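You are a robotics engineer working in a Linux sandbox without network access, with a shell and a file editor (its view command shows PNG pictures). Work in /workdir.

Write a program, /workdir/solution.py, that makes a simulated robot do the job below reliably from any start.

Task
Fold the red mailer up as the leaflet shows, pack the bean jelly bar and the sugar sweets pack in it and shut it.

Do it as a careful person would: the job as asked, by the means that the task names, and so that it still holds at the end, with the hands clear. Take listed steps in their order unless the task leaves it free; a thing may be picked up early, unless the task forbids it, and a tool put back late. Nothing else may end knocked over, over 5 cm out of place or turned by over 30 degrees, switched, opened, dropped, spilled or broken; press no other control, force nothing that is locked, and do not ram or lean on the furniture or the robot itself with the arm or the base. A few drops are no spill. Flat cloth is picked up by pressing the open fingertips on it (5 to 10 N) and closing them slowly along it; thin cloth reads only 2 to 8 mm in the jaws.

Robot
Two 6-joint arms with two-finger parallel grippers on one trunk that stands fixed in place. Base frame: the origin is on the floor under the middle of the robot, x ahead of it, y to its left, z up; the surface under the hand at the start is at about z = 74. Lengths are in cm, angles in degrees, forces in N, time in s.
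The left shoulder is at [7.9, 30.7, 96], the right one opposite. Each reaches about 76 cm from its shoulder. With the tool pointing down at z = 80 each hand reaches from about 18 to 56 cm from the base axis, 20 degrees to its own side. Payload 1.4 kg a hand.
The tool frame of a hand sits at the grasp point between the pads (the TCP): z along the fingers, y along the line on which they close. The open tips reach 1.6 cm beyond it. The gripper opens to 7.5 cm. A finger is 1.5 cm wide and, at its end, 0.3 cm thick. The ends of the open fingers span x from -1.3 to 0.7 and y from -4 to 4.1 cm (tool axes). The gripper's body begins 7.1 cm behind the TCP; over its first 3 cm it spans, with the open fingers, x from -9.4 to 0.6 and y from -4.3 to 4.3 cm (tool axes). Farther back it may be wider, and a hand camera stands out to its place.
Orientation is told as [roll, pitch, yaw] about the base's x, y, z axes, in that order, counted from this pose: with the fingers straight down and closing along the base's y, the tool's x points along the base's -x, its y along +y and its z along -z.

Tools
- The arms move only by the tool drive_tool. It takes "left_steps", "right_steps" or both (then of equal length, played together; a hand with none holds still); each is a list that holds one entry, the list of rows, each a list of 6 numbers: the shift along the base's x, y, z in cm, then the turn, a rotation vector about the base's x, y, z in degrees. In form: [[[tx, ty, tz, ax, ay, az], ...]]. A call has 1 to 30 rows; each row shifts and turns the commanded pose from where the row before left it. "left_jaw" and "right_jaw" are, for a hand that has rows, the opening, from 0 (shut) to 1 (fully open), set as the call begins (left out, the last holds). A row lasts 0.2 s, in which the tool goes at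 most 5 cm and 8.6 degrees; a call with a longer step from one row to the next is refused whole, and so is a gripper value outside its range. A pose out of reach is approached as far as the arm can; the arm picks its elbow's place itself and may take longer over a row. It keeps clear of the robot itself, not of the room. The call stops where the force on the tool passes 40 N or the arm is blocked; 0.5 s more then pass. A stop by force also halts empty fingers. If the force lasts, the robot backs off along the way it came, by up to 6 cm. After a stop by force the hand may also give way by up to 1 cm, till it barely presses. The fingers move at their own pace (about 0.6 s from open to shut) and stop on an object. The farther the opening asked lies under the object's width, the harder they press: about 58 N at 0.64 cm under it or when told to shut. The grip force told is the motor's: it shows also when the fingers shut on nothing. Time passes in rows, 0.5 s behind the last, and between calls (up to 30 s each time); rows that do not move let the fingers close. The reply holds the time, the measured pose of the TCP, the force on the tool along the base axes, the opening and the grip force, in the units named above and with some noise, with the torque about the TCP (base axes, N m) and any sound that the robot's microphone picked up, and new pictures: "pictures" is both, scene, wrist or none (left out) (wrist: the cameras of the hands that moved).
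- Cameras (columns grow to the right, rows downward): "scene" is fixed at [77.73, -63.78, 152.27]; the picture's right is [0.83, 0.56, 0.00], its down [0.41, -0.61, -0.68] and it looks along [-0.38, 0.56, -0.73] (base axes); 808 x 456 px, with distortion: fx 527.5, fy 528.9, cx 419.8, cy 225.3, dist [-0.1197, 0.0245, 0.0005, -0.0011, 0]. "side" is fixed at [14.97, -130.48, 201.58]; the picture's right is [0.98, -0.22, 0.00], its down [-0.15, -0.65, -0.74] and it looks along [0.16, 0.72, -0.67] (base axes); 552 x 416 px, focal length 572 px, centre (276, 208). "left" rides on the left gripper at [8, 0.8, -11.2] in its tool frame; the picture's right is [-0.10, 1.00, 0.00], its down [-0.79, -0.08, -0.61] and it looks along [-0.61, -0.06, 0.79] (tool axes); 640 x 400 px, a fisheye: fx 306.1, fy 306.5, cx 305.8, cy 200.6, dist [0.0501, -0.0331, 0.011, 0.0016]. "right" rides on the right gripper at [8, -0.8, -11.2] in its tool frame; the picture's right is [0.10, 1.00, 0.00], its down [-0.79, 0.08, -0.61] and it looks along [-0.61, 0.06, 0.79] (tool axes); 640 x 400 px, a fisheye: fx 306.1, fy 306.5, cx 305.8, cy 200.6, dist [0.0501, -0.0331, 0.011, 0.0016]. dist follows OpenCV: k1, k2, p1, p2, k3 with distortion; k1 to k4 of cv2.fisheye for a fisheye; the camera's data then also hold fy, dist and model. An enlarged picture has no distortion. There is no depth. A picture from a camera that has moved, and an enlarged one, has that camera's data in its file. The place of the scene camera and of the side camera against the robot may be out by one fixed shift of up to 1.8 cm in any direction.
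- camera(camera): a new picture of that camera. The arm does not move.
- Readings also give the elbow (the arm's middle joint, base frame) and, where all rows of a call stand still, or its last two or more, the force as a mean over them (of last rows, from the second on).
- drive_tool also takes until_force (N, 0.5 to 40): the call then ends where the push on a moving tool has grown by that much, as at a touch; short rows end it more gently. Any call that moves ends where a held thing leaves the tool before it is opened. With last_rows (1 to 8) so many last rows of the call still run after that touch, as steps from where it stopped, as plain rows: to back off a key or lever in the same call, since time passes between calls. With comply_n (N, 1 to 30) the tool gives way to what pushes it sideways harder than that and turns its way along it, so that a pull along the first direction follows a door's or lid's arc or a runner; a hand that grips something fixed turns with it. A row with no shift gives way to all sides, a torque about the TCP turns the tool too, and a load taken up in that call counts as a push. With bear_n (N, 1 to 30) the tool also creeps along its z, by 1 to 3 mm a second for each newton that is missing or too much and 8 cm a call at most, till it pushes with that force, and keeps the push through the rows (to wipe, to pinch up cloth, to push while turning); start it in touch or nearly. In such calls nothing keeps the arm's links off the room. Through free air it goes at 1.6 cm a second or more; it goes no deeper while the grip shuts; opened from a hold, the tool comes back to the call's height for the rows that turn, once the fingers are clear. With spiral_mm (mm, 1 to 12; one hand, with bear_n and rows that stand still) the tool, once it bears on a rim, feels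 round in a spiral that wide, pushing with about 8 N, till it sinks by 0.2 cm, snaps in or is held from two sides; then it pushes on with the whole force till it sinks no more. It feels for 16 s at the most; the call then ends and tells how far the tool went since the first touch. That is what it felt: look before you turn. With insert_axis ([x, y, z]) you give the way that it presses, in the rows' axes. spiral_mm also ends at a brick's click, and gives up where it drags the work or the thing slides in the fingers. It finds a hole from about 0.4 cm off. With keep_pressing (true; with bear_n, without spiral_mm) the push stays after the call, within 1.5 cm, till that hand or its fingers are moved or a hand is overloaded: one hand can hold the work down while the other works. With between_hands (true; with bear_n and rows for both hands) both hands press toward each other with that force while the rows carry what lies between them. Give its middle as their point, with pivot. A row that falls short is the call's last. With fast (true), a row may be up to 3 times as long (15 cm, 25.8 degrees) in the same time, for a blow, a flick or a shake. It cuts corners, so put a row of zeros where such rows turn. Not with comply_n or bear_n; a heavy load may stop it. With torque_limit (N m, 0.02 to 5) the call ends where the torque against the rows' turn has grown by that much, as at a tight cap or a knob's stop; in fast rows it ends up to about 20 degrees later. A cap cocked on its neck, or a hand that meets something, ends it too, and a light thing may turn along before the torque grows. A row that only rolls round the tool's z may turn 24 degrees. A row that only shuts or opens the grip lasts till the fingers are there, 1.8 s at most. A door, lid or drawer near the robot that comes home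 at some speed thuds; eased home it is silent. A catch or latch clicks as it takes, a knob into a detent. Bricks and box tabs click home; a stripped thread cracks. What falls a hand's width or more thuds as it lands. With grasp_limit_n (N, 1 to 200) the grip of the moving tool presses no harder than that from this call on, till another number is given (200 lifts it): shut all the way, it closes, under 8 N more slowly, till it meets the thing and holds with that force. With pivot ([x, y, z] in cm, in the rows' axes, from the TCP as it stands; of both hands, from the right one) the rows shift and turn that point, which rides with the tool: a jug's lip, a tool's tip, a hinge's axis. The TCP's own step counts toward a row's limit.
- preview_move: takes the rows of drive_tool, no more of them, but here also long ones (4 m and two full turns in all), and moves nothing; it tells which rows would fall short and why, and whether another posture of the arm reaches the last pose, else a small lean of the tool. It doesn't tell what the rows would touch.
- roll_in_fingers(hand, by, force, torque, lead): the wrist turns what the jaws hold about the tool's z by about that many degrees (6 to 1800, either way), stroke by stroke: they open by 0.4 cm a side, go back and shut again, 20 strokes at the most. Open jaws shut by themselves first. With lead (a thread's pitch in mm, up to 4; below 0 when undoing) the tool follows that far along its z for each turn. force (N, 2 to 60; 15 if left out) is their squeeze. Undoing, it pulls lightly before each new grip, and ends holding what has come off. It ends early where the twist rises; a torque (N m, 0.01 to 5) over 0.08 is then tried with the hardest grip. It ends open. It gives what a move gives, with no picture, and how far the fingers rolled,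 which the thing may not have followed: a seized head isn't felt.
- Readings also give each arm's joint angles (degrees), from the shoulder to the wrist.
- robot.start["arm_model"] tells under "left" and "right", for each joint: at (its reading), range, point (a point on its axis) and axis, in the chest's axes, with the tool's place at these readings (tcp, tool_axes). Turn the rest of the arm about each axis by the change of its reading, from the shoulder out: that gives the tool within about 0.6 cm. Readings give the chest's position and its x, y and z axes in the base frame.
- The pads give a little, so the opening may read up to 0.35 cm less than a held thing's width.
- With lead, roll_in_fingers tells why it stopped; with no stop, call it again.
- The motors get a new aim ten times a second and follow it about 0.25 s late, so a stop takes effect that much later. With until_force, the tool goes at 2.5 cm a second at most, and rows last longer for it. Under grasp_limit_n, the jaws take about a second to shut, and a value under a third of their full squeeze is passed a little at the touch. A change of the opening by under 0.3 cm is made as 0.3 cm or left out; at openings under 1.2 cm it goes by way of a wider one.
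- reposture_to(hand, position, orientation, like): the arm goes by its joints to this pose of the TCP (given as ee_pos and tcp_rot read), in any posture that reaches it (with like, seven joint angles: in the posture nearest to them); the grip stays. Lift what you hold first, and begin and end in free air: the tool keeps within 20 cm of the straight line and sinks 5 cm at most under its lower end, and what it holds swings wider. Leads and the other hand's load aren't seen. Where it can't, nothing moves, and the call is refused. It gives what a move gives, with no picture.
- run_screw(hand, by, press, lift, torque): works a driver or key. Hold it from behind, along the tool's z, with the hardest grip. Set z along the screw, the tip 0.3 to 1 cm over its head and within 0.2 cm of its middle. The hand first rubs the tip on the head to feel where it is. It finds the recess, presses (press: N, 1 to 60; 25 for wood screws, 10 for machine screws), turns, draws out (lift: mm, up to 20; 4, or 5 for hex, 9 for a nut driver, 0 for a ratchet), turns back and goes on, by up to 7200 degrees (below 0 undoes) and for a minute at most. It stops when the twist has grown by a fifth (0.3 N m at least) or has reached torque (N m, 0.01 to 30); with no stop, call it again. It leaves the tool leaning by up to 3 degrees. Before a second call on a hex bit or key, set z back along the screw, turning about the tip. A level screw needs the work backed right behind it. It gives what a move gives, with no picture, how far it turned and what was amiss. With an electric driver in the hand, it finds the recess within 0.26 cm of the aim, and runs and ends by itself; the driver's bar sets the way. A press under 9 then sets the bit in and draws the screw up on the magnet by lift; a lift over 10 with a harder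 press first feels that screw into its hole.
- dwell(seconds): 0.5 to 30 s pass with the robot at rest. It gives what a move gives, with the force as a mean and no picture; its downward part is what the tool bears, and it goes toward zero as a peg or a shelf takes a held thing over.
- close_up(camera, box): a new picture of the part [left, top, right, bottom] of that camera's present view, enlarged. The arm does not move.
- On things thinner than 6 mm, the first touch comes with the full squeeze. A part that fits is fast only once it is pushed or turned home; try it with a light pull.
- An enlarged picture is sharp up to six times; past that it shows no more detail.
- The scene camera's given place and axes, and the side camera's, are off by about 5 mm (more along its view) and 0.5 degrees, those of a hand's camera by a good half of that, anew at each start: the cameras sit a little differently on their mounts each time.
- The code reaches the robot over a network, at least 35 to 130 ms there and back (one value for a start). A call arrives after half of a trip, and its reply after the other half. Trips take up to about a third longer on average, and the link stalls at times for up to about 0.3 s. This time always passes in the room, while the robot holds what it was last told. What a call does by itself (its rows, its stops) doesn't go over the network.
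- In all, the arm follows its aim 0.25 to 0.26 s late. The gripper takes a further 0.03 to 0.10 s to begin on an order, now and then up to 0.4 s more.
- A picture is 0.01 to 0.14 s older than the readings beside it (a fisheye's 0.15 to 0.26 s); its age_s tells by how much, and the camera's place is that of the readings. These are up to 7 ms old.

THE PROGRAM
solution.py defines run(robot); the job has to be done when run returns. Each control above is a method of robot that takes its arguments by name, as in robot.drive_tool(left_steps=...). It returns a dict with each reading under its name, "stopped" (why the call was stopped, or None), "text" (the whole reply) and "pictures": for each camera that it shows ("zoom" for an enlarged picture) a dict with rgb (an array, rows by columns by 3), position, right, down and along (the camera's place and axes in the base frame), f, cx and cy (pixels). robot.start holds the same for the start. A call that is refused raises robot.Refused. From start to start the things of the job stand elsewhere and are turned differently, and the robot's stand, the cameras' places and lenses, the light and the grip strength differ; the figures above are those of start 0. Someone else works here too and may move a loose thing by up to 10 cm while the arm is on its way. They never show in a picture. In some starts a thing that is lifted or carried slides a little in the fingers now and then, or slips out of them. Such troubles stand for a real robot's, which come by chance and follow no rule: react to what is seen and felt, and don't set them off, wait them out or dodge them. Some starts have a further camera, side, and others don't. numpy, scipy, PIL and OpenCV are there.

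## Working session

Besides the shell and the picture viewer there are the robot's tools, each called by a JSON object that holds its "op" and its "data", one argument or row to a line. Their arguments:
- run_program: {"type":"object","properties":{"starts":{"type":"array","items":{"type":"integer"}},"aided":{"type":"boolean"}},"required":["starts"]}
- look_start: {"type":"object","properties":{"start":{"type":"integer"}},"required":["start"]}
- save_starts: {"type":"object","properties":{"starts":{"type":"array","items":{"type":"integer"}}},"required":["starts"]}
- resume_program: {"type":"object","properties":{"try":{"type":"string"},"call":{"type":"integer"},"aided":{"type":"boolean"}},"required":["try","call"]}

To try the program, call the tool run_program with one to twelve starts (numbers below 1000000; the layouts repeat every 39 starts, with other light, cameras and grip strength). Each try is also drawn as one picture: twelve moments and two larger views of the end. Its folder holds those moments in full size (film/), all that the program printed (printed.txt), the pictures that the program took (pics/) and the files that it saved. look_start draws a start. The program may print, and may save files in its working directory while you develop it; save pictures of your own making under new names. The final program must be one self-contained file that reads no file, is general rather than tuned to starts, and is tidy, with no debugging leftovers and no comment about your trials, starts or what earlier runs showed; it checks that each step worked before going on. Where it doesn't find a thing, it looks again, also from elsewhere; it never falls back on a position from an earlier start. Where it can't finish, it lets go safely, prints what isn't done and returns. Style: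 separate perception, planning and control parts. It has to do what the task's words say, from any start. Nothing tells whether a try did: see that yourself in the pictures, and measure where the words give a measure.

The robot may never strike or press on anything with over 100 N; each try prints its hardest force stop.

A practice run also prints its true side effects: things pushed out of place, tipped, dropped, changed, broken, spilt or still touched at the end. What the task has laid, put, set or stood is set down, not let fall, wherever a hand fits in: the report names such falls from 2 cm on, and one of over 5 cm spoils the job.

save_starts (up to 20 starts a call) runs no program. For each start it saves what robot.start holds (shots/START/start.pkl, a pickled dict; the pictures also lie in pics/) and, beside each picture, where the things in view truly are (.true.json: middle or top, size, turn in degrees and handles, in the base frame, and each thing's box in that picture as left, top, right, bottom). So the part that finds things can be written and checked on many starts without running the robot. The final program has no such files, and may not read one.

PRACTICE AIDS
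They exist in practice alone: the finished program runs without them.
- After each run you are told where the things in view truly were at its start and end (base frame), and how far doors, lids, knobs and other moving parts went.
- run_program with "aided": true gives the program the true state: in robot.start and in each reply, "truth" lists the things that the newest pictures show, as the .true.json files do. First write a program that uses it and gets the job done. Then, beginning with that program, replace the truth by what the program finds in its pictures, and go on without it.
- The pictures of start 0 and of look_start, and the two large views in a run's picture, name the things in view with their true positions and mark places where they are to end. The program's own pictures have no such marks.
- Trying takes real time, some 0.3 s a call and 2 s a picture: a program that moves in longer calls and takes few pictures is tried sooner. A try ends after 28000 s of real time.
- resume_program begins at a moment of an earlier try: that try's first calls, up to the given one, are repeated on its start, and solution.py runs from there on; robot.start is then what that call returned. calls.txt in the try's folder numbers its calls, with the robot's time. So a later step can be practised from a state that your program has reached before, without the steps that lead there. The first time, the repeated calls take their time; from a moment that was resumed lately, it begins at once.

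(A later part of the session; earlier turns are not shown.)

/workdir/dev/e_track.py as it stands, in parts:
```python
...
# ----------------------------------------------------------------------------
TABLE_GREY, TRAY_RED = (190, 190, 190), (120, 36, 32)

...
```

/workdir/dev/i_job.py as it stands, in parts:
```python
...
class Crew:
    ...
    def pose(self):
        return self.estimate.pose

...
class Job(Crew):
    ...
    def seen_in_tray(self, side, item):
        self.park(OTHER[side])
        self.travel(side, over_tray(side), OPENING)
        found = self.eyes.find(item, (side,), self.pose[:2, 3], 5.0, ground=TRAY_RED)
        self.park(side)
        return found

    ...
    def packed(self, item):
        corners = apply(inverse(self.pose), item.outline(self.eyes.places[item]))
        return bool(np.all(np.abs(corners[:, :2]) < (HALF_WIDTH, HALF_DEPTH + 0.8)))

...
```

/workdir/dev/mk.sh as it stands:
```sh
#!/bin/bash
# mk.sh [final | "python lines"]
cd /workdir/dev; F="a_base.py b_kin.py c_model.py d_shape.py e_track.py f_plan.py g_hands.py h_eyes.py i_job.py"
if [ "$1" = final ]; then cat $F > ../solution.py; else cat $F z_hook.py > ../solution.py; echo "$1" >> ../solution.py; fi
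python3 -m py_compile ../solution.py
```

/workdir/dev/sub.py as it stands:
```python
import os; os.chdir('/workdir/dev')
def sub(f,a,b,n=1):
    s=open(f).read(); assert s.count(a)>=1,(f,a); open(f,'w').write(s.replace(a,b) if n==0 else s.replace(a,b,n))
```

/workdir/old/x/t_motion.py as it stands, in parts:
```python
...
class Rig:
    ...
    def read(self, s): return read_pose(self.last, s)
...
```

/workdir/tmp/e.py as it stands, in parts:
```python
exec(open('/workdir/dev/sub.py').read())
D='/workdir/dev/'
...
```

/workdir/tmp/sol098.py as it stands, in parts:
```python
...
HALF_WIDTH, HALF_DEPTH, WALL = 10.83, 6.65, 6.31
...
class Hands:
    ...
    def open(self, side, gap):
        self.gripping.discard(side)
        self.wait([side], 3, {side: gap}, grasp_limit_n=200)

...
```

View /workdir/tmp/a.png

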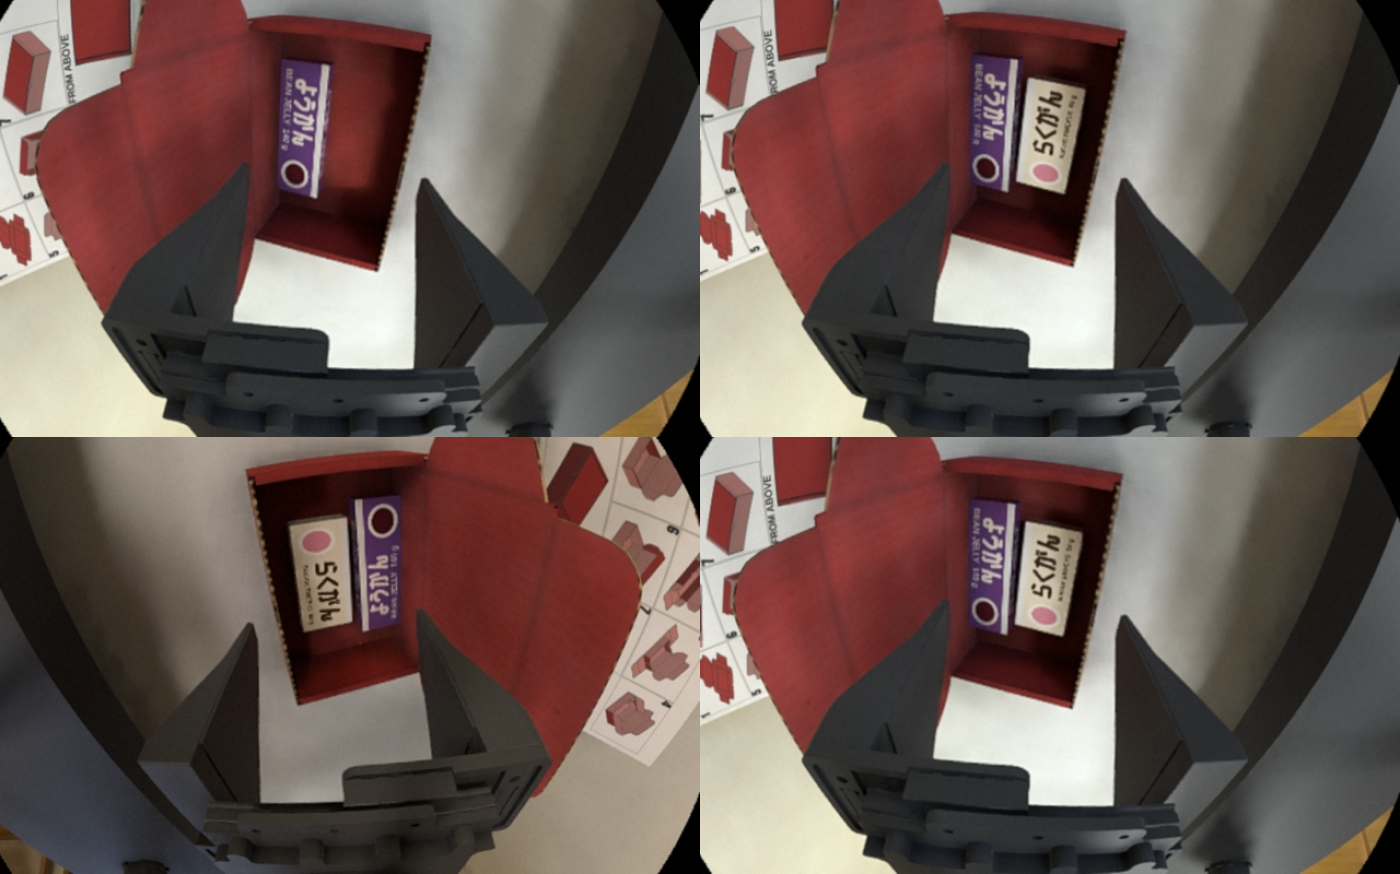

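```bash
cd /workdir/dev && python3 - <<'EOF'
exec(open('/workdir/dev/sub.py').read())
sub('e_track.py','(120, 36, 32)','(70, 32, 32)')
sub('i_job.py','self.pose[:2, 3], 5.0, ground=TRAY_RED)','self.pose[:2, 3], 5.0, 0.6, TRAY_RED)')
sub('i_job.py','< (HALF_WIDTH, HALF_DEPTH + 0.8)))','< (HALF_WIDTH + 0.5, HALF_DEPTH + 1.3)))')
EOF
cd /workdir && grep -n "HALF_DEPTH.*=" dev/c_model.py | head -3; dev/mk.sh final && diff tmp/sol098.py solution.py; awk 'length>120' solution.py | wc -l; python3 -m pyflakes solution.py 2>&1 | head; cp solution.py tmp/sol102.py; mkdir -p dev/bak/102 && cp dev/*.py dev/bak/102/; df -h /workdir | tail -1
```

```text
9:HALF_WIDTH, HALF_DEPTH, WALL = 10.83, 6.65, 6.31
754c754
< TABLE_GREY = 190.0
---
> TABLE_GREY, TRAY_RED = (190, 190, 190), (70, 32, 32)
763,764c763,764
< def sketch_of(item, yaw, cell):
<     """An item's print, turned, as a template with no mean, and the part of the template that counts."""
---
> def sketch_of(item, ground, yaw, cell):
>     """An item's print on a ground, turned, as a template with no mean, and the part of the template that counts."""
768c768
<     rgb = np.full((*x.shape, 3), TABLE_GREY, np.float32)
---
>     rgb = np.full((*x.shape, 3), ground, np.float32)
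780c780
< def match_sketch(item, top, yaws, cell):
---
> def match_sketch(item, ground, top, yaws, cell):
784c784
<         template, counts = sketch_of(item, yaw, cell)
---
>         template, counts = sketch_of(item, ground, yaw, cell)
794c794
< def find_item(item, estimate, view, centre, reach):
---
> def find_item(item, ground, estimate, view, centre, reach):
803c803
<         rgb[((pixels < 0) | (pixels > [view.width - 1, view.height - 1])).any(2)] = TABLE_GREY
---
>         rgb[((pixels < 0) | (pixels > [view.width - 1, view.height - 1])).any(2)] = ground
805c805
<         likeness, column, row, yaw = match_sketch(item, top, yaws, cell)
---
>         likeness, column, row, yaw = match_sketch(item, ground, top, yaws, cell)
887a888,891
> def over_tray(side):
>     return hovering(side, (35.0, 5.0, 94.0), -90.0, 16.0)
> 
> 
889,890c893,894
<     return [hovering(side, *view) for view in (
<         ((46, 36, 100), 10, 25, 10), ((48, 22, 102), -10, 30, 0), ((33, 44, 98), 20), ((38, 16, 104), -20))]
---
>     views = ((46, 36, 100), 10, 25, 10), ((48, 22, 102), -10, 30, 0), ((33, 44, 98), 20)
>     return [hovering(side, *view) for view in views] + [over_tray(side)]
1626c1630
<     def find(self, item, cameras, centre=(48.0, 0.0), reach=54.0, like_enough=0.66):
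---
>     def find(self, item, cameras, centre=(48.0, 0.0), reach=54.0, like_enough=0.66, ground=TABLE_GREY):
1629c1633
<             likeness, pose = find_item(item, self.estimate, self.view(camera), centre, reach)
---
>             likeness, pose = find_item(item, ground, self.estimate, self.view(camera), centre, reach)
1795c1799
<         """Find an item near where it was, else anywhere, else from other places, else half hidden in the tray."""
---
>         """Find an item near where it was, else anywhere, else in the tray, else from other places."""
1800a1805,1806
>         if self.estimate.filled and any(self.seen_in_tray(side, item) for side in SIDES):
>             return
1810,1814c1816,1823
<         self.travel("left", lookouts("left")[-1], OPENING)
<         found = eyes.find(item, ("left", *eyes.fixed), self.pose[:2, 3], 4.0, 0.52)
<         self.park("left")
<         if not found:
<             raise GiveUp("find the " + item.name)
---
>         raise GiveUp("find the " + item.name)
> 
>     def seen_in_tray(self, side, item):
>         self.park(OTHER[side])
>         self.travel(side, over_tray(side), OPENING)
>         found = self.eyes.find(item, (side,), self.pose[:2, 3], 5.0, 0.6, TRAY_RED)
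>         self.park(side)
>         return found
2192c2201
<         return bool(np.all(np.abs(corners[:, :2]) < (HALF_WIDTH, HALF_DEPTH + 0.8)))
---
>         return bool(np.all(np.abs(corners[:, :2]) < (HALF_WIDTH + 0.5, HALF_DEPTH + 1.3)))
2217d2225
<         self.carry_in(side, route)
2218a2227
>         self.carry_in(side, route)
2221,2223c2230,2231
<         self.eyes.places[item] = flat_pose(*bed[:2, 3], TABLE, heading(bed[:3, 0]))
<         self.eyes.find(item, (side,), bed[:2, 3], 3.0)
<         self.park(side)
---
>         if not self.seen_in_tray(side, item):
>             self.locate(item)
0
python3.13: No module named pyflakes
/dev/vda        252G   14G   68G  18% /
```

{"op": "run_program", "data": {
  "starts": [1115,1054,1056,1057,1059,1060,1061,1062,1063,1064,1065,1067]
}}

```text
start 1115: the program ran to its end; ended at 1378 s after 765 calls; force stops 0; side effects: none; picture: runs/102_start1115/film.png
truly, at the start (base frame, cm): red mailer middle [26.0, 14.7, 74.1], turned -105.0 degrees; bean jelly bar middle [46.5, 39.4, 74.9], turned -156.0 degrees; red mailer inside top [26.3, 14.6, 74.3], turned -105.0 degrees; sugar sweets pack middle [25.3, -37.3, 74.9], turned 164.0 degrees; red mailer left outer wall middle [29.6, 28.2, 74.1], turned to 0.0 degrees (shut 90.0, open 0.0); red mailer left wall top middle [30.5, 31.6, 74.1], turned to 0.0 degrees (shut 90.0, open 0.0); red mailer left back ear middle [38.8, 25.2, 74.1], turned to 0.0 degrees (shut 90.0, open 0.0); red mailer left inner wall middle [31.4, 34.9, 74.1], turned to 0.0 degrees (shut 90.0, open 0.0); red mailer left front ear middle [20.1, 30.2, 74.1], turned to -0.0 degrees (shut 90.0, open 0.0); red mailer back wall middle [35.4, 12.1, 74.1], turned to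 -0.0 degrees (shut 90.0, open 0.0); red mailer front wall middle [16.5, 17.2, 74.1], turned to 0.0 degrees (shut 90.0, open 0.0); red mailer left lid wing middle [48.0, 21.2, 74.1], turned to 0.0 degrees (shut 90.0, open 0.0); red mailer lid middle [44.7, 9.6, 74.1], turned to 0.0 degrees (shut 90.0, open 0.0); red mailer right outer wall middle [22.3, 1.2, 74.1], turned to 0.0 degrees (shut 90.0, open 0.0); red mailer right back ear middle [31.8, -0.9, 74.1], turned to 0.0 degrees (shut 90.0, open 0.0); red mailer right front ear middle [13.1, 4.2, 74.1], turned to -0.0 degrees (shut 90.0, open 0.0)
truly, at the end (base frame, cm): red mailer middle [40.2, -1.6, 74.1], turned -58.0 degrees; bean jelly bar middle [43.4, 0.5, 75.2], turned 121.0 degrees; sugar sweets pack middle [37.5, -2.1, 75.2], turned -62.0 degrees; red mailer left wall top middle [34.5, 7.3, 80.5], turned to 87.8 degrees (shut 90.0, open 0.0); red mailer right front ear middle [42.7, -12.4, 77.2], turned to 89.6 degrees (shut 90.0, open 0.0); red mailer right wall top middle [45.8, -10.4, 80.5], turned to 80.6 degrees (shut 90.0, open 0.0); red mailer left back ear middle [37.6, 9.2, 77.1], turned to 89.6 degrees (shut 90.0, open 0.0); red mailer left outer wall middle [34.4, 7.6, 77.3], turned to 89.6 degrees (shut 90.0, open 0.0); red mailer left inner wall middle [34.7, 7.0, 77.4], turned to 91.6 degrees (shut 90.0, open 0.0); red mailer left lid wing middle [35.0, 6.6, 77.9], turned to 90.8 degrees (shut 90.0, open 0.0); red mailer right outer wall middle [46.0, -10.7, 77.3], turned to 89.6 degrees (shut 90.0, open 0.0); red mailer right inner wall middle [45.6, -10.1, 77.5], turned to 98.7 degrees (shut 90.0, open 0.0); red mailer front wall middle [34.5, -5.2, 77.3], turned to 89.2 degrees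 (shut 90.0, open 0.0); red mailer left front ear middle [31.4, 5.3, 77.2], turned to 89.6 degrees (shut 90.0, open 0.0); red mailer tuck flap middle [34.8, -5.0, 77.2], turned to 88.7 degrees (shut 90.0, open 0.0); red mailer lid middle [40.2, -1.5, 80.2], turned to 90.9 degrees (shut 90.0, open 0.0)
truly, parts that move: red mailer left outer wall turns from 90 (shut) to 0 (open) degrees: 0 at the start, 0 to 90.4 on the way, 89.6 at the end; red mailer left wall top turns from 90 (shut) to 0 (open) degrees: 0 at the start, 0 to 98.5 on the way, 87.8 at the end; red mailer left back ear turns from 90 (shut) to 0 (open) degrees: 0 at the start, 0 to 139.9 on the way, 89.6 at the end; red mailer left inner wall turns from 90 (shut) to 0 (open) degrees: 0 at the start, 0 to 109.4 on the way, 91.6 at the end; red mailer left front ear turns from 90 (shut) to 0 (open) degrees: -0 at the start, -25.3 to 148.3 on the way, 89.6 at the end; red mailer back wall turns from 90 (shut) to 0 (open) degrees: -0 at the start, -0 to 130.1 on the way, 91.1 at the end; red mailer front wall turns from 90 (shut) to 0 (open) degrees: 0 at the start, -0.7 to 146.9 on the way, 89.2 at the end; red mailer left lid wing turns from 90 (shut) to 0 (open) degrees: 0 at the start, 0 to 172 on the way, 90.8 at the end
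The mailer is folded, packed and shut.

start 1054: the program ran to its end; ended at 311 s after 177 calls; force stops 0; side effects: none; picture: runs/102_start1054/film.png
truly, at the start (base frame, cm): red mailer middle [38.4, 13.3, 74.1], turned -139.0 degrees; bean jelly bar middle [28.5, 40.2, 74.9], turned 104.0 degrees; red mailer inside top [38.6, 13.0, 74.3], turned -139.0 degrees; sugar sweets pack middle [40.8, -32.3, 74.9], turned -41.0 degrees; red mailer front wall middle [31.9, 20.6, 74.1], turned to 0.0 degrees (shut 90.0, open 0.0); red mailer left front ear middle [42.2, 29.4, 74.1], turned to -0.0 degrees (shut 90.0, open 0.0); red mailer right front ear middle [21.8, 11.7, 74.1], turned to -0.0 degrees (shut 90.0, open 0.0); red mailer left outer wall middle [48.9, 22.5, 74.1], turned to 0.0 degrees (shut 90.0, open 0.0); red mailer right outer wall middle [27.8, 4.1, 74.1], turned to 0.0 degrees (shut 90.0, open 0.0); red mailer left wall top middle [51.6, 24.8, 74.1], turned to 0.0 degrees (shut 90.0, open 0.0); red mailer back wall middle [44.8, 5.9, 74.1], turned to -0.0 degrees (shut 90.0, open 0.0); red mailer right wall top middle [25.2, 1.8, 74.1], turned to 0.0 degrees (shut 90.0, open 0.0); red mailer left inner wall middle [54.1, 27.0, 74.1], turned to 0.0 degrees (shut 90.0, open 0.0); red mailer left back ear middle [54.9, 14.8, 74.1], turned to 0.0 degrees (shut 90.0, open 0.0); red mailer right inner wall middle [22.6, -0.5, 74.1], turned to 0.0 degrees (shut 90.0, open 0.0); red mailer right back ear middle [34.6, -2.9, 74.1], turned to 0.0 degrees (shut 90.0, open 0.0)
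truly, at the end (base frame, cm): red mailer middle [45.9, 2.0, 80.5], turned -22.0 degrees; bean jelly bar middle [28.5, 40.2, 74.9], turned 104.0 degrees; red mailer inside top [46.0, 2.3, 80.2], turned -22.0 degrees; sugar sweets pack middle [43.7, -39.0, 74.9], turned 0.0 degrees; red mailer left inner wall middle [26.5, 9.8, 80.5], turned to 0.0 degrees (shut 90.0, open 0.0); red mailer left lid wing middle [40.3, 20.4, 74.2], turned to 0.2 degrees (shut 90.0, open 0.0); red mailer left front ear middle [32.4, 4.5, 89.8], turned to 0.0 degrees (shut 90.0, open 0.0); red mailer left wall top middle [29.7, 8.5, 80.5], turned to 0.2 degrees (shut 90.0, open 0.0); red mailer left outer wall middle [32.9, 7.2, 80.5], turned to 0.0 degrees (shut 90.0, open 0.0); red mailer left back ear middle [35.3, 11.7, 74.2], turned to 0.1 degrees (shut 90.0, open 0.0); red mailer tuck flap middle [54.9, 24.4, 74.2], turned to 0.0 degrees (shut 90.0, open 0.0); red mailer front wall middle [44.9, -0.6, 89.9], turned to 1.5 degrees (shut 90.0, open 0.0); red mailer lid middle [51.4, 15.7, 74.2], turned to 0.3 degrees (shut 90.0, open 0.0); red mailer back wall middle [47.8, 6.8, 74.2], turned to 72.6 degrees (shut 90.0, open 0.0); red mailer right front ear middle [57.4, -5.6, 89.8], turned to 0.0 degrees (shut 90.0, open 0.0); red mailer right outer wall middle [58.9, -3.2, 80.5], turned to 0.1 degrees (shut 90.0, open 0.0)
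truly, parts that move: red mailer front wall turns from 90 (shut) to 0 (open) degrees: 0 at the start, 0 to 5.7 on the way, 1.5 at the end; red mailer left front ear turns from 90 (shut) to 0 (open) degrees: -0 at the start, -0 to -0 on the way, 0 at the end; red mailer right front ear turns from 90 (shut) to 0 (open) degrees: -0 at the start, -0 to -0 on the way, 0 at the end; red mailer left outer wall turns from 90 (shut) to 0 (open) degrees: 0 at the start, 0 to 0.3 on the way, 0 at the end; red mailer right outer wall turns from 90 (shut) to 0 (open) degrees: 0 at the start, 0 to 0.1 on the way, 0.1 at the end; red mailer left wall top turns from 90 (shut) to 0 (open) degrees: 0 at the start, 0 to 0.2 on the way, 0.2 at the end; red mailer back wall turns from 90 (shut) to 0 (open) degrees: -0 at the start, -0 to 129.1 on the way, 72.6 at the end; red mailer right wall top turns from 90 (shut) to 0 (open) degrees: 0 at the start, 0 to 0.2 on the way, -0 at the end
Stopped (bend the front crease). Not done: fold the front and back walls up, fold the ears in, fold the side walls, pack the sweets, bend the wings and the tuck flap, shut the lid.

start 1056: the program ran to its end; ended at 1401 s after 784 calls; force stops 1, the hardest at 40 N; side effects: none; picture: runs/102_start1056/film.png
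truly, at the start (base frame, cm): red mailer middle [41.5, 0.1, 74.1], turned -118.0 degrees; bean jelly bar middle [59.3, 24.3, 74.9], turned 141.0 degrees; red mailer inside top [41.8, 0.0, 74.3], turned -118.0 degrees; sugar sweets pack middle [44.5, -32.8, 74.9], turned -173.0 degrees; red mailer right inner wall middle [31.7, -18.4, 74.1], turned to 0.0 degrees (shut 90.0, open 0.0); red mailer left front ear middle [39.2, 16.6, 74.1], turned to -0.0 degrees (shut 90.0, open 0.0); red mailer left inner wall middle [51.2, 18.7, 74.1], turned to 0.0 degrees (shut 90.0, open 0.0); red mailer right wall top middle [33.3, -15.3, 74.1], turned to 0.0 degrees (shut 90.0, open 0.0); red mailer left wall top middle [49.6, 15.6, 74.1], turned to 0.0 degrees (shut 90.0, open 0.0)
truly, at the end (base frame, cm): red mailer middle [38.8, -2.5, 74.1], turned -58.0 degrees; bean jelly bar middle [42.2, -0.4, 75.2], turned 121.0 degrees; red mailer inside top [39.1, -2.3, 74.3], turned -58.0 degrees; sugar sweets pack middle [36.4, -3.2, 75.2], turned -63.0 degrees; red mailer right front ear middle [41.2, -13.3, 77.2], turned to 89.6 degrees (shut 90.0, open 0.0); red mailer right wall top middle [44.3, -11.4, 80.4], turned to 91.6 degrees (shut 90.0, open 0.0); red mailer left wall top middle [33.2, 6.5, 80.5], turned to 80.6 degrees (shut 90.0, open 0.0); red mailer left back ear middle [36.3, 8.4, 77.1], turned to 89.6 degrees (shut 90.0, open 0.0); red mailer right outer wall middle [44.5, -11.7, 77.3], turned to 89.6 degrees (shut 90.0, open 0.0); red mailer right lid wing middle [43.9, -10.7, 77.9], turned to 89.1 degrees (shut 90.0, open 0.0); red mailer right inner wall middle [44.1, -11.1, 77.3], turned to 87.8 degrees (shut 90.0, open 0.0); red mailer left outer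 wall middle [33.0, 6.7, 77.3], turned to 89.6 degrees (shut 90.0, open 0.0); red mailer left inner wall middle [33.4, 6.1, 77.5], turned to 98.7 degrees (shut 90.0, open 0.0); red mailer left lid wing middle [33.7, 5.8, 77.9], turned to 89.9 degrees (shut 90.0, open 0.0); red mailer front wall middle [33.1, -6.0, 77.3], turned to 89.3 degrees (shut 90.0, open 0.0); red mailer tuck flap middle [33.4, -5.8, 77.2], turned to 88.0 degrees (shut 90.0, open 0.0)
truly, parts that move: red mailer right inner wall turns from 90 (shut) to 0 (open) degrees: 0 at the start, 0 to 110.3 on the way, 87.8 at the end; red mailer left front ear turns from 90 (shut) to 0 (open) degrees: -0 at the start, -24.9 to 148.1 on the way, 89.6 at the end; red mailer left inner wall turns from 90 (shut) to 0 (open) degrees: 0 at the start, 0 to 110.5 on the way, 98.7 at the end; red mailer right wall top turns from 90 (shut) to 0 (open) degrees: 0 at the start, 0 to 98.3 on the way, 91.6 at the end; red mailer left wall top turns from 90 (shut) to 0 (open) degrees: 0 at the start, -0.1 to 98.5 on the way, 80.6 at the end; red mailer left outer wall turns from 90 (shut) to 0 (open) degrees: 0 at the start, 0 to 90.4 on the way, 89.6 at the end; red mailer front wall turns from 90 (shut) to 0 (open) degrees: 0 at the start, 0 to 146.7 on the way, 89.3 at the end; red mailer left back ear turns from 90 (shut) to 0 (open) degrees: 0 at the start, 0 to 139.9 on the way, 89.6 at the end
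The mailer is folded, packed and shut.

start 1057: the program ran to its end; ended at 1288 s after 712 calls; force stops 0; side effects: none; picture: runs/102_start1057/film.png
truly, at the start (base frame, cm): red mailer middle [42.6, 4.4, 74.1], turned -89.0 degrees; bean jelly bar middle [62.5, 32.5, 74.9], turned 159.0 degrees; red mailer inside top [43.0, 4.4, 74.3], turned -89.0 degrees; sugar sweets pack middle [57.9, -27.8, 74.9], turned -153.0 degrees; red mailer left inner wall middle [42.1, 25.3, 74.1], turned to 0.0 degrees (shut 90.0, open 0.0); red mailer left wall top middle [42.2, 21.9, 74.1], turned to 0.0 degrees (shut 90.0, open 0.0); red mailer right inner wall middle [43.0, -16.5, 74.1], turned to 0.0 degrees (shut 90.0, open 0.0); red mailer left front ear middle [32.6, 17.7, 74.1], turned to -0.0 degrees (shut 90.0, open 0.0); red mailer left outer wall middle [42.3, 18.4, 74.1], turned to 0.0 degrees (shut 90.0, open 0.0); red mailer right wall top middle [43.0, -13.1, 74.1], turned to 0.0 degrees (shut 90.0, open 0.0); red mailer right front ear middle [33.2, -9.3, 74.1], turned to -0.0 degrees (shut 90.0, open 0.0)
truly, at the end (base frame, cm): red mailer middle [40.2, -1.3, 74.1], turned -59.0 degrees; bean jelly bar middle [43.5, 1.0, 75.2], turned 120.0 degrees; red mailer inside top [40.6, -1.1, 74.3], turned -59.0 degrees; sugar sweets pack middle [37.6, -1.8, 75.2], turned -63.0 degrees; red mailer left wall top middle [34.8, 7.8, 80.5], turned to 84.5 degrees (shut 90.0, open 0.0); red mailer right front ear middle [42.5, -12.2, 77.2], turned to 89.6 degrees (shut 90.0, open 0.0); red mailer left back ear middle [38.0, 9.6, 77.1], turned to 89.6 degrees (shut 90.0, open 0.0); red mailer right wall top middle [45.6, -10.3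, 80.4], turned to 91.7 degrees (shut 90.0, open 0.0); red mailer left outer wall middle [34.7, 8.1, 77.3], turned to 89.6 degrees (shut 90.0, open 0.0); red mailer left inner wall middle [35.0, 7.4, 77.4], turned to 94.8 degrees (shut 90.0, open 0.0); red mailer left lid wing middle [35.3, 7.1, 77.9], turned to 89.1 degrees (shut 90.0, open 0.0); red mailer left front ear middle [31.7, 5.9, 77.2], turned to 89.6 degrees (shut 90.0, open 0.0); red mailer right outer wall middle [45.8, -10.6, 77.3], turned to 89.6 degrees (shut 90.0, open 0.0); red mailer right lid wing middle [45.3, -9.6, 77.9], turned to 89.2 degrees (shut 90.0, open 0.0); red mailer right inner wall middle [45.4, -10.0, 77.3], turned to 87.7 degrees (shut 90.0, open 0.0); red mailer front wall middle [34.5, -4.7, 77.3], turned to 89.3 degrees (shut 90.0, open 0.0)
truly, parts that move: red mailer left inner wall turns from 90 (shut) to 0 (open) degrees: 0 at the start, 0 to 110.2 on the way, 94.8 at the end; red mailer left wall top turns from 90 (shut) to 0 (open) degrees: 0 at the start, 0 to 98.9 on the way, 84.5 at the end; red mailer right inner wall turns from 90 (shut) to 0 (open) degrees: 0 at the start, 0 to 108.9 on the way, 87.7 at the end; red mailer left front ear turns from 90 (shut) to 0 (open) degrees: -0 at the start, -24.6 to 146.3 on the way, 89.6 at the end; red mailer left outer wall turns from 90 (shut) to 0 (open) degrees: 0 at the start, 0 to 90.4 on the way, 89.6 at the end; red mailer right wall top turns from 90 (shut) to 0 (open) degrees: 0 at the start, -0.1 to 98.8 on the way, 91.7 at the end; red mailer right front ear turns from 90 (shut) to 0 (open) degrees: -0 at the start, -24.6 to 152.9 on the way, 89.6 at the end; red mailer left back ear turns from 90 (shut) to 0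 (open) degrees: 0 at the start, 0 to 140.7 on the way, 89.6 at the end
The mailer is folded, packed and shut.

start 1059: the program ran to its end; ended at 1413 s after 778 calls; force stops 0; side effects: none; picture: runs/102_start1059/film.png
truly, at the start (base frame, cm): red mailer middle [46.6, 15.0, 74.1], turned -146.0 degrees; bean jelly bar middle [57.1, 40.2, 74.9], turned 151.0 degrees; red mailer inside top [46.8, 14.7, 74.3], turned -146.0 degrees; sugar sweets pack middle [41.4, -30.4, 74.9], turned 99.0 degrees; red mailer right inner wall middle [29.3, 3.2, 74.1], turned to 0.0 degrees (shut 90.0, open 0.0); red mailer right wall top middle [32.2, 5.2, 74.1], turned to 0.0 degrees (shut 90.0, open 0.0); red mailer right back ear middle [40.9, -0.6, 74.1], turned to 0.0 degrees (shut 90.0, open 0.0); red mailer right outer wall middle [35.0, 7.1, 74.1], turned to 0.0 degrees (shut 90.0, open 0.0); red mailer right lid wing middle [47.7, -8.0, 74.1], turned to 0.0 degrees (shut 90.0, open 0.0); red mailer right front ear middle [30.0, 15.4, 74.1], turned to -0.0 degrees (shut 90.0, open 0.0); red mailer back wall middle [52.1, 6.9, 74.1], turned to -0.0 degrees (shut 90.0, open 0.0); red mailer lid middle [57.6, -1.0, 74.1], turned to 0.0 degrees (shut 90.0, open 0.0); red mailer front wall middle [41.1, 23.1, 74.1], turned to 0.0 degrees (shut 90.0, open 0.0); red mailer left front ear middle [52.3, 30.6, 74.1], turned to -0.0 degrees (shut 90.0, open 0.0); red mailer tuck flap middle [62.8, -8.7, 74.1], turned to -0.0 degrees (shut 90.0, open 0.0)
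truly, at the end (base frame, cm): red mailer middle [39.8, -1.9, 74.1], turned -57.0 degrees; bean jelly bar middle [43.2, -0.1, 75.2], turned 122.0 degrees; red mailer inside top [40.1, -1.7, 74.3], turned -57.0 degrees; sugar sweets pack middle [37.3, -2.6, 75.2], turned -60.0 degrees; red mailer right front ear middle [42.5, -12.7, 77.2], turned to 89.6 degrees (shut 90.0, open 0.0); red mailer left wall top middle [34.0, 6.9, 80.5], turned to 85.1 degrees (shut 90.0, open 0.0); red mailer right wall top middle [45.6, -10.7, 80.5], turned to 80.8 degrees (shut 90.0, open 0.0); red mailer left back ear middle [37.0, 8.8, 77.1], turned to 89.6 degrees (shut 90.0, open 0.0); red mailer left outer wall middle [33.8, 7.1, 77.3], turned to 89.6 degrees (shut 90.0, open 0.0); red mailer left inner wall middle [34.2, 6.5, 77.4], turned to 94.2 degrees (shut 90.0, open 0.0); red mailer left lid wing middle [34.5, 6.1, 77.9], turned to 91.1 degrees (shut 90.0, open 0.0); red mailer right lid wing middle [45.1, -10.1, 77.9], turned to 89.8 degrees (shut 90.0, open 0.0); red mailer right outer wall middle [45.8, -11.0, 77.3], turned to 89.6 degrees (shut 90.0, open 0.0); red mailer right inner wall middle [45.4, -10.4, 77.5], turned to 98.4 degrees (shut 90.0, open 0.0); red mailer front wall middle [34.2, -5.6, 77.3], turned to 89.2 degrees (shut 90.0, open 0.0); red mailer tuck flap middle [34.5, -5.4, 77.2], turned to 88.7 degrees (shut 90.0, open 0.0)
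truly, parts that move: red mailer right inner wall turns from 90 (shut) to 0 (open) degrees: 0 at the start, 0 to 110.7 on the way, 98.4 at the end; red mailer right wall top turns from 90 (shut) to 0 (open) degrees: 0 at the start, 0 to 98.5 on the way, 80.8 at the end; red mailer right back ear turns from 90 (shut) to 0 (open) degrees: 0 at the start, 0 to 139.5 on the way, 89.6 at the end; red mailer right outer wall turns from 90 (shut) to 0 (open) degrees: 0 at the start, 0 to 91.2 on the way, 89.6 at the end; red mailer right lid wing turns from 90 (shut) to 0 (open) degrees: 0 at the start, 0 to 169.2 on the way, 89.8 at the end; red mailer right front ear turns from 90 (shut) to 0 (open) degrees: -0 at the start, -24.2 to 151.4 on the way, 89.6 at the end; red mailer back wall turns from 90 (shut) to 0 (open) degrees: -0 at the start, -0 to 130.3 on the way, 91.2 at the end; red mailer lid turns from 90 (shut) to 0 (open) degrees: 0 at the start, -1.6 to 90.9 on the way, 90.9 at the end
The mailer is folded, packed and shut.

start 1060: the program ran to its end; ended at 1360 s after 793 calls; force stops 0; side effects: none; picture: runs/102_start1060/film.png
truly, at the start (base frame, cm): red mailer middle [44.2, -16.2, 74.1], turned -124.0 degrees; bean jelly bar middle [40.1, 14.2, 74.9], turned -105.0 degrees; red mailer inside top [44.5, -16.4, 74.3], turned -124.0 degrees; sugar sweets pack middle [50.3, -48.4, 74.9], turned 144.0 degrees; red mailer front wall middle [36.0, -10.7, 74.1], turned to 0.0 degrees (shut 90.0, open 0.0); red mailer left front ear middle [43.6, 0.4, 74.1], turned to -0.0 degrees (shut 90.0, open 0.0); red mailer right front ear middle [28.6, -22.0, 74.1], turned to -0.0 degrees (shut 90.0, open 0.0); red mailer left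 outer wall middle [51.9, -4.5, 74.1], turned to 0.0 degrees (shut 90.0, open 0.0); red mailer right inner wall middle [32.6, -33.6, 74.1], turned to 0.0 degrees (shut 90.0, open 0.0); red mailer left wall top middle [53.9, -1.6, 74.1], turned to 0.0 degrees (shut 90.0, open 0.0); red mailer left inner wall middle [55.8, 1.2, 74.1], turned to 0.0 degrees (shut 90.0, open 0.0); red mailer right wall top middle [34.5, -30.7, 74.1], turned to 0.0 degrees (shut 90.0, open 0.0); red mailer right outer wall middle [36.4, -27.8, 74.1], turned to 0.0 degrees (shut 90.0, open 0.0); red mailer right back ear middle [44.7, -32.7, 74.1], turned to 0.0 degrees (shut 90.0, open 0.0); red mailer left back ear middle [59.7, -10.3, 74.1], turned to 0.0 degrees (shut 90.0, open 0.0); red mailer back wall middle [52.3, -21.6, 74.1], turned to -0.0 degrees (shut 90.0, open 0.0)
truly, at the end (base frame, cm): red mailer middle [40.4, -2.2, 74.1], turned -56.0 degrees; bean jelly bar middle [43.4, 0.1, 75.2], turned -58.0 degrees; red mailer inside top [40.7, -2.0, 74.3], turned -56.0 degrees; sugar sweets pack middle [37.6, -2.6, 75.2], turned -61.0 degrees; red mailer right front ear middle [43.1, -13.0, 77.2], turned to 89.6 degrees (shut 90.0, open 0.0); red mailer left wall top middle [34.6, 6.6, 80.5], turned to 81.0 degrees (shut 90.0, open 0.0); red mailer right wall top middle [46.2, -10.9, 80.5], turned to 83.2 degrees (shut 90.0, open 0.0); red mailer left outer wall middle [34.4, 6.9, 77.3], turned to 89.6 degrees (shut 90.0, open 0.0); red mailer left inner wall middle [34.8, 6.3, 77.5], turned to 98.2 degrees (shut 90.0, open 0.0); red mailer left lid wing middle [35.0, 5.9, 77.9], turned to 89.1 degrees (shut 90.0, open 0.0); red mailer right outer wall middle [46.4, -11.2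, 77.3], turned to 89.6 degrees (shut 90.0, open 0.0); red mailer right lid wing middle [45.8, -10.2, 77.9], turned to 90.0 degrees (shut 90.0, open 0.0); red mailer right inner wall middle [46.0, -10.6, 77.4], turned to 96.1 degrees (shut 90.0, open 0.0); red mailer front wall middle [34.8, -5.9, 77.3], turned to 89.3 degrees (shut 90.0, open 0.0); red mailer tuck flap middle [35.1, -5.7, 77.2], turned to 88.0 degrees (shut 90.0, open 0.0); red mailer left front ear middle [31.5, 4.5, 77.2], turned to 89.6 degrees (shut 90.0, open 0.0)
truly, parts that move: red mailer front wall turns from 90 (shut) to 0 (open) degrees: 0 at the start, 0 to 146.7 on the way, 89.3 at the end; red mailer left front ear turns from 90 (shut) to 0 (open) degrees: -0 at the start, -24.9 to 145.6 on the way, 89.6 at the end; red mailer right front ear turns from 90 (shut) to 0 (open) degrees: -0 at the start, -24.9 to 151.7 on the way, 89.6 at the end; red mailer left outer wall turns from 90 (shut) to 0 (open) degrees: 0 at the start, 0 to 90.4 on the way, 89.6 at the end; red mailer right inner wall turns from 90 (shut) to 0 (open) degrees: 0 at the start, 0 to 109.8 on the way, 96.1 at the end; red mailer left wall top turns from 90 (shut) to 0 (open) degrees: 0 at the start, 0 to 98.7 on the way, 81 at the end; red mailer left inner wall turns from 90 (shut) to 0 (open) degrees: 0 at the start, 0 to 106.9 on the way, 98.2 at the end; red mailer right wall top turns from 90 (shut) to 0 (open) degrees: 0 at the start, -0.1 to 99.6 on the way, 83.2 at the end
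The mailer is folded, packed and shut.

start 1061: the program ran to its end; ended at 1342 s after 767 calls; force stops 0; side effects: none; picture: runs/102_start1061/film.png
truly, at the start (base frame, cm): red mailer middle [41.2, -12.3, 74.1], turned -102.0 degrees; bean jelly bar middle [53.4, 21.4, 74.9], turned 106.0 degrees; red mailer inside top [41.6, -12.4, 74.3], turned -102.0 degrees; sugar sweets pack middle [53.4, -49.1, 74.9], turned 80.0 degrees; red mailer right inner wall middle [36.8, -32.8, 74.1], turned to 0.0 degrees (shut 90.0, open 0.0); red mailer right wall top middle [37.5, -29.4, 74.1], turned to 0.0 degrees (shut 90.0, open 0.0); red mailer left inner wall middle [45.6, 8.1, 74.1], turned to 0.0 degrees (shut 90.0, open 0.0); red mailer left front ear middle [34.6, 2.9, 74.1], turned to -0.0 degrees (shut 90.0, open 0.0); red mailer right outer wall middle [38.3, -26.0, 74.1], turned to 0.0 degrees (shut 90.0, open 0.0); red mailer right front ear middle [28.9, -23.4, 74.1], turned to -0.0 degrees (shut 90.0, open 0.0); red mailer left wall top middle [44.9, 4.8, 74.1], turned to 0.0 degrees (shut 90.0, open 0.0)
truly, at the end (base frame, cm): red mailer middle [39.9, 1.8, 74.1], turned -85.0 degrees; bean jelly bar middle [44.1, 2.2, 75.2], turned 95.0 degrees; red mailer inside top [40.3, 1.9, 74.3], turned -85.0 degrees; sugar sweets pack middle [38.1, 1.8, 75.2], turned -86.0 degrees; red mailer left lid wing middle [45.4, 14.5, 87.1], turned to 1.2 degrees (shut 90.0, open 0.0); red mailer left wall top middle [38.9, 12.3, 80.5], turned to 87.3 degrees (shut 90.0, open 0.0); red mailer left front ear middle [35.2, 11.9, 77.2], turned to 89.6 degrees (shut 90.0, open 0.0); red mailer left outer wall middle [38.8, 12.6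, 77.3], turned to 89.6 degrees (shut 90.0, open 0.0); red mailer left inner wall middle [38.9, 11.9, 77.4], turned to 92.0 degrees (shut 90.0, open 0.0); red mailer left back ear middle [42.5, 12.6, 77.2], turned to 89.6 degrees (shut 90.0, open 0.0); red mailer right lid wing middle [47.7, -9.5, 87.1], turned to 1.3 degrees (shut 90.0, open 0.0); red mailer right wall top middle [40.9, -8.7, 80.5], turned to 87.5 degrees (shut 90.0, open 0.0); red mailer right front ear middle [37.2, -9.0, 77.2], turned to 89.6 degrees (shut 90.0, open 0.0); red mailer right outer wall middle [40.9, -9.0, 77.3], turned to 89.6 degrees (shut 90.0, open 0.0); red mailer right inner wall middle [40.8, -8.3, 77.4], turned to 91.8 degrees (shut 90.0, open 0.0); red mailer tuck flap middle [46.6, 2.5, 96.2], turned to 1.3 degrees (shut 90.0, open 0.0)
truly, parts that move: red mailer right inner wall turns from 90 (shut) to 0 (open) degrees: 0 at the start, -0.7 to 109.3 on the way, 91.8 at the end; red mailer right wall top turns from 90 (shut) to 0 (open) degrees: 0 at the start, -0.6 to 98.2 on the way, 87.5 at the end; red mailer left inner wall turns from 90 (shut) to 0 (open) degrees: 0 at the start, 0 to 107.8 on the way, 92 at the end; red mailer left front ear turns from 90 (shut) to 0 (open) degrees: -0 at the start, -25.1 to 147.9 on the way, 89.6 at the end; red mailer right outer wall turns from 90 (shut) to 0 (open) degrees: 0 at the start, 0 to 93.8 on the way, 89.6 at the end; red mailer right front ear turns from 90 (shut) to 0 (open) degrees: -0 at the start, -25.1 to 151.3 on the way, 89.6 at the end; red mailer left wall top turns from 90 (shut) to 0 (open) degrees: 0 at the start, -0.2 to 98.5 on the way, 87.3 at the end; red mailer left outer wall turns from 90 (shut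) to 0 (open) degrees: 0 at the start, 0 to 90.4 on the way, 89.6 at the end
Stopped (bend the right wing). Not done: bend the wings and the tuck flap, shut the lid.

start 1062: the program ran to its end; ended at 1292 s after 748 calls; force stops 0; side effects: none; picture: runs/102_start1062/film.png
truly, at the start (base frame, cm): red mailer middle [38.7, -14.7, 74.1], turned -65.0 degrees; bean jelly bar middle [49.0, 28.7, 74.9], turned -178.0 degrees; red mailer inside top [39.0, -14.5, 74.3], turned -65.0 degrees; sugar sweets pack middle [38.6, -44.0, 74.9], turned -160.0 degrees; red mailer right front ear middle [35.5, -30.9, 74.1], turned to -0.0 degrees (shut 90.0, open 0.0); red mailer right outer wall middle [44.5, -27.4, 74.1], turned to 0.0 degrees (shut 90.0, open 0.0); red mailer front wall middle [29.8, -18.7, 74.1], turned to 0.0 degrees (shut 90.0, open 0.0); red mailer right wall top middle [45.9, -30.6, 74.1], turned to 0.0 degrees (shut 90.0, open 0.0); red mailer right inner wall middle [47.4, -33.7, 74.1], turned to 0.0 degrees (shut 90.0, open 0.0); red mailer right back ear middle [53.1, -22.9, 74.1], turned to 0.0 degrees (shut 90.0, open 0.0); red mailer back wall middle [47.6, -10.6, 74.1], turned to -0.0 degrees (shut 90.0, open 0.0); red mailer left front ear middle [24.3, -6.4, 74.1], turned to -0.0 degrees (shut 90.0, open 0.0); red mailer left outer wall middle [32.9, -1.9, 74.1], turned to 0.0 degrees (shut 90.0, open 0.0); red mailer right lid wing middle [61.5, -17.5, 74.1], turned to 0.0 degrees (shut 90.0, open 0.0); red mailer left wall top middle [31.4, 1.2, 74.1], turned to 0.0 degrees (shut 90.0, open 0.0); red mailer lid middle [56.4, -6.6, 74.1], turned to 0.0 degrees (shut 90.0, open 0.0)
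truly, at the end (base frame, cm): red mailer middle [40.8, -1.5, 74.1], turned -59.0 degrees; red mailer inside top [41.1, -1.3, 74.3], turned -59.0 degrees; sugar sweets pack middle [38.2, -1.8, 75.2], turned -64.0 degrees; red mailer left wall top middle [35.4, 7.5, 80.4], turned to 93.5 degrees (shut 90.0, open 0.0); red mailer right front ear middle [43.1, -12.4, 77.2], turned to 89.6 degrees (shut 90.0, open 0.0); red mailer left back ear middle [38.5, 9.3, 77.1], turned to 89.6 degrees (shut 90.0, open 0.0); red mailer right wall top middle [46.2, -10.5, 80.5], turned to 89.9 degrees (shut 90.0, open 0.0); red mailer left outer wall middle [35.2, 7.8, 77.3], turned to 89.6 degrees (shut 90.0, open 0.0); red mailer left inner wall middle [35.6, 7.2, 77.3], turned to 85.8 degrees (shut 90.0, open 0.0); red mailer left lid wing middle [35.8, 6.8, 77.9], turned to 90.4 degrees (shut 90.0, open 0.0); red mailer right outer wall middle [46.4, -10.8, 77.3], turned to 89.6 degrees (shut 90.0, open 0.0); red mailer right lid wing middle [45.8, -9.8, 77.9], turned to 90.9 degrees (shut 90.0, open 0.0); red mailer left front ear middle [32.2, 5.6, 77.2], turned to 89.6 degrees (shut 90.0, open 0.0); red mailer right inner wall middle [46.0, -10.2, 77.3], turned to 89.4 degrees (shut 90.0, open 0.0); red mailer front wall middle [35.1, -5.0, 77.3], turned to 89.2 degrees (shut 90.0, open 0.0); red mailer tuck flap middle [35.3, -4.8, 77.2], turned to 88.6 degrees (shut 90.0, open 0.0)
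truly, parts that move: red mailer right front ear turns from 90 (shut) to 0 (open) degrees: -0 at the start, -25.2 to 150.3 on the way, 89.6 at the end; red mailer right outer wall turns from 90 (shut) to 0 (open) degrees: 0 at the start, 0 to 92.2 on the way, 89.6 at the end; red mailer front wall turns from 90 (shut) to 0 (open) degrees: 0 at the start, 0 to 146.8 on the way, 89.2 at the end; red mailer right wall top turns from 90 (shut) to 0 (open) degrees: 0 at the start, 0 to 99.6 on the way, 89.9 at the end; red mailer right inner wall turns from 90 (shut) to 0 (open) degrees: 0 at the start, -1.1 to 109.2 on the way, 89.4 at the end; red mailer right back ear turns from 90 (shut) to 0 (open) degrees: 0 at the start, 0 to 143.5 on the way, 89.6 at the end; red mailer back wall turns from 90 (shut) to 0 (open) degrees: -0 at the start, -0 to 131 on the way, 91.1 at the end; red mailer left front ear turns from 90 (shut) to 0 (open) degrees: -0 at the start, -25.2 to 146 on the way, 89.6 at the end
The mailer is folded, packed and shut.

start 1063: the program ran to its end; ended at 1256 s after 737 calls; force stops 0; side effects: none; picture: runs/102_start1063/film.png
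truly, at the start (base frame, cm): red mailer middle [44.5, -3.0, 74.1], turned -155.0 degrees; bean jelly bar middle [60.5, 34.4, 74.9], turned 18.0 degrees; red mailer inside top [44.6, -3.4, 74.3], turned -155.0 degrees; sugar sweets pack middle [50.8, -47.5, 74.9], turned -141.0 degrees; red mailer right back ear middle [36.4, -17.5, 74.1], turned to 0.0 degrees (shut 90.0, open 0.0); red mailer right lid wing middle [42.0, -25.9, 74.1], turned to 0.0 degrees (shut 90.0, open 0.0); red mailer right wall top middle [28.7, -10.5, 74.1], turned to -0.0 degrees (shut 90.0, open 0.0); red mailer right inner wall middle [25.6, -12.0, 74.1], turned to -0.0 degrees (shut 90.0, open 0.0); red mailer right outer wall middle [31.8, -9.0, 74.1], turned to -0.0 degrees (shut 90.0, open 0.0); red mailer back wall middle [48.7, -11.9, 74.1], turned to -0.0 degrees (shut 90.0, open 0.0); red mailer lid middle [52.8, -20.6, 74.1], turned to 0.0 degrees (shut 90.0, open 0.0); red mailer right front ear middle [28.1, -0.1, 74.1], turned to -0.0 degrees (shut 90.0, open 0.0); red mailer tuck flap middle [56.8, -28.9, 74.1], turned to -0.0 degrees (shut 90.0, open 0.0); red mailer front wall middle [40.3, 5.8, 74.1], turned to 0.0 degrees (shut 90.0, open 0.0); red mailer left lid wing middle [63.8, -15.5, 74.1], turned to 0.0 degrees (shut 90.0, open 0.0); red mailer left back ear middle [60.8, -5.9, 74.1], turned to 0.0 degrees (shut 90.0, open 0.0)
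truly, at the end (base frame, cm): red mailer middle [39.9, -2.3, 74.1], turned -57.0 degrees; bean jelly bar middle [43.0, 0.4, 75.2], turned -58.0 degrees; red mailer inside top [40.2, -2.1, 74.3], turned -57.0 degrees; sugar sweets pack middle [37.8, -3.0, 75.2], turned -60.0 degrees; red mailer right front ear middle [42.5, -13.2, 77.2], turned to 89.6 degrees (shut 90.0, open 0.0); red mailer left wall top middle [34.1, 6.5, 80.5], turned to 90.1 degrees (shut 90.0, open 0.0); red mailer right wall top middle [45.6, -11.1, 80.4], turned to 91.1 degrees (shut 90.0, open 0.0); red mailer left back ear middle [37.1, 8.4, 77.1], turned to 89.6 degrees (shut 90.0, open 0.0); red mailer left outer wall middle [33.9, 6.7, 77.3], turned to 89.6 degrees (shut 90.0, open 0.0); red mailer right lid wing middle [45.2, -10.5, 77.9], turned to 89.1 degrees (shut 90.0, open 0.0); red mailer right outer wall middle [45.8, -11.4, 77.3], turned to 89.6 degrees (shut 90.0, open 0.0); red mailer left lid wing middle [34.5, 5.8, 77.9], turned to 89.1 degrees (shut 90.0, open 0.0); red mailer left inner wall middle [34.3, 6.1, 77.3], turned to 89.2 degrees (shut 90.0, open 0.0); red mailer right inner wall middle [45.4, -10.8, 77.3], turned to 88.2 degrees (shut 90.0, open 0.0); red mailer front wall middle [34.3, -6.0, 77.3], turned to 89.2 degrees (shut 90.0, open 0.0); red mailer tuck flap middle [34.5, -5.8, 77.2], turned to 88.6 degrees (shut 90.0, open 0.0)
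truly, parts that move: red mailer right back ear turns from 90 (shut) to 0 (open) degrees: 0 at the start, 0 to 141.6 on the way, 89.6 at the end; red mailer right lid wing turns from 90 (shut) to 0 (open) degrees: 0 at the start, 0 to 165.7 on the way, 89.1 at the end; red mailer right wall top turns from 90 (shut) to 0 (open) degrees: -0 at the start, -0 to 99.7 on the way, 91.1 at the end; red mailer right inner wall turns from 90 (shut) to 0 (open) degrees: -0 at the start, -0 to 108.8 on the way, 88.2 at the end; red mailer right outer wall turns from 90 (shut) to 0 (open) degrees: -0 at the start, -0.3 to 92.3 on the way, 89.6 at the end; red mailer back wall turns from 90 (shut) to 0 (open) degrees: -0 at the start, -0 to 130.1 on the way, 91.1 at the end; red mailer lid turns from 90 (shut) to 0 (open) degrees: 0 at the start, -0.8 to 91 on the way, 91 at the end; red mailer right front ear turns from 90 (shut) to 0 (open) degrees: -0 at the start, -27.8 to 151.6 on the way, 89.6 at the end
The mailer is folded, packed and shut.

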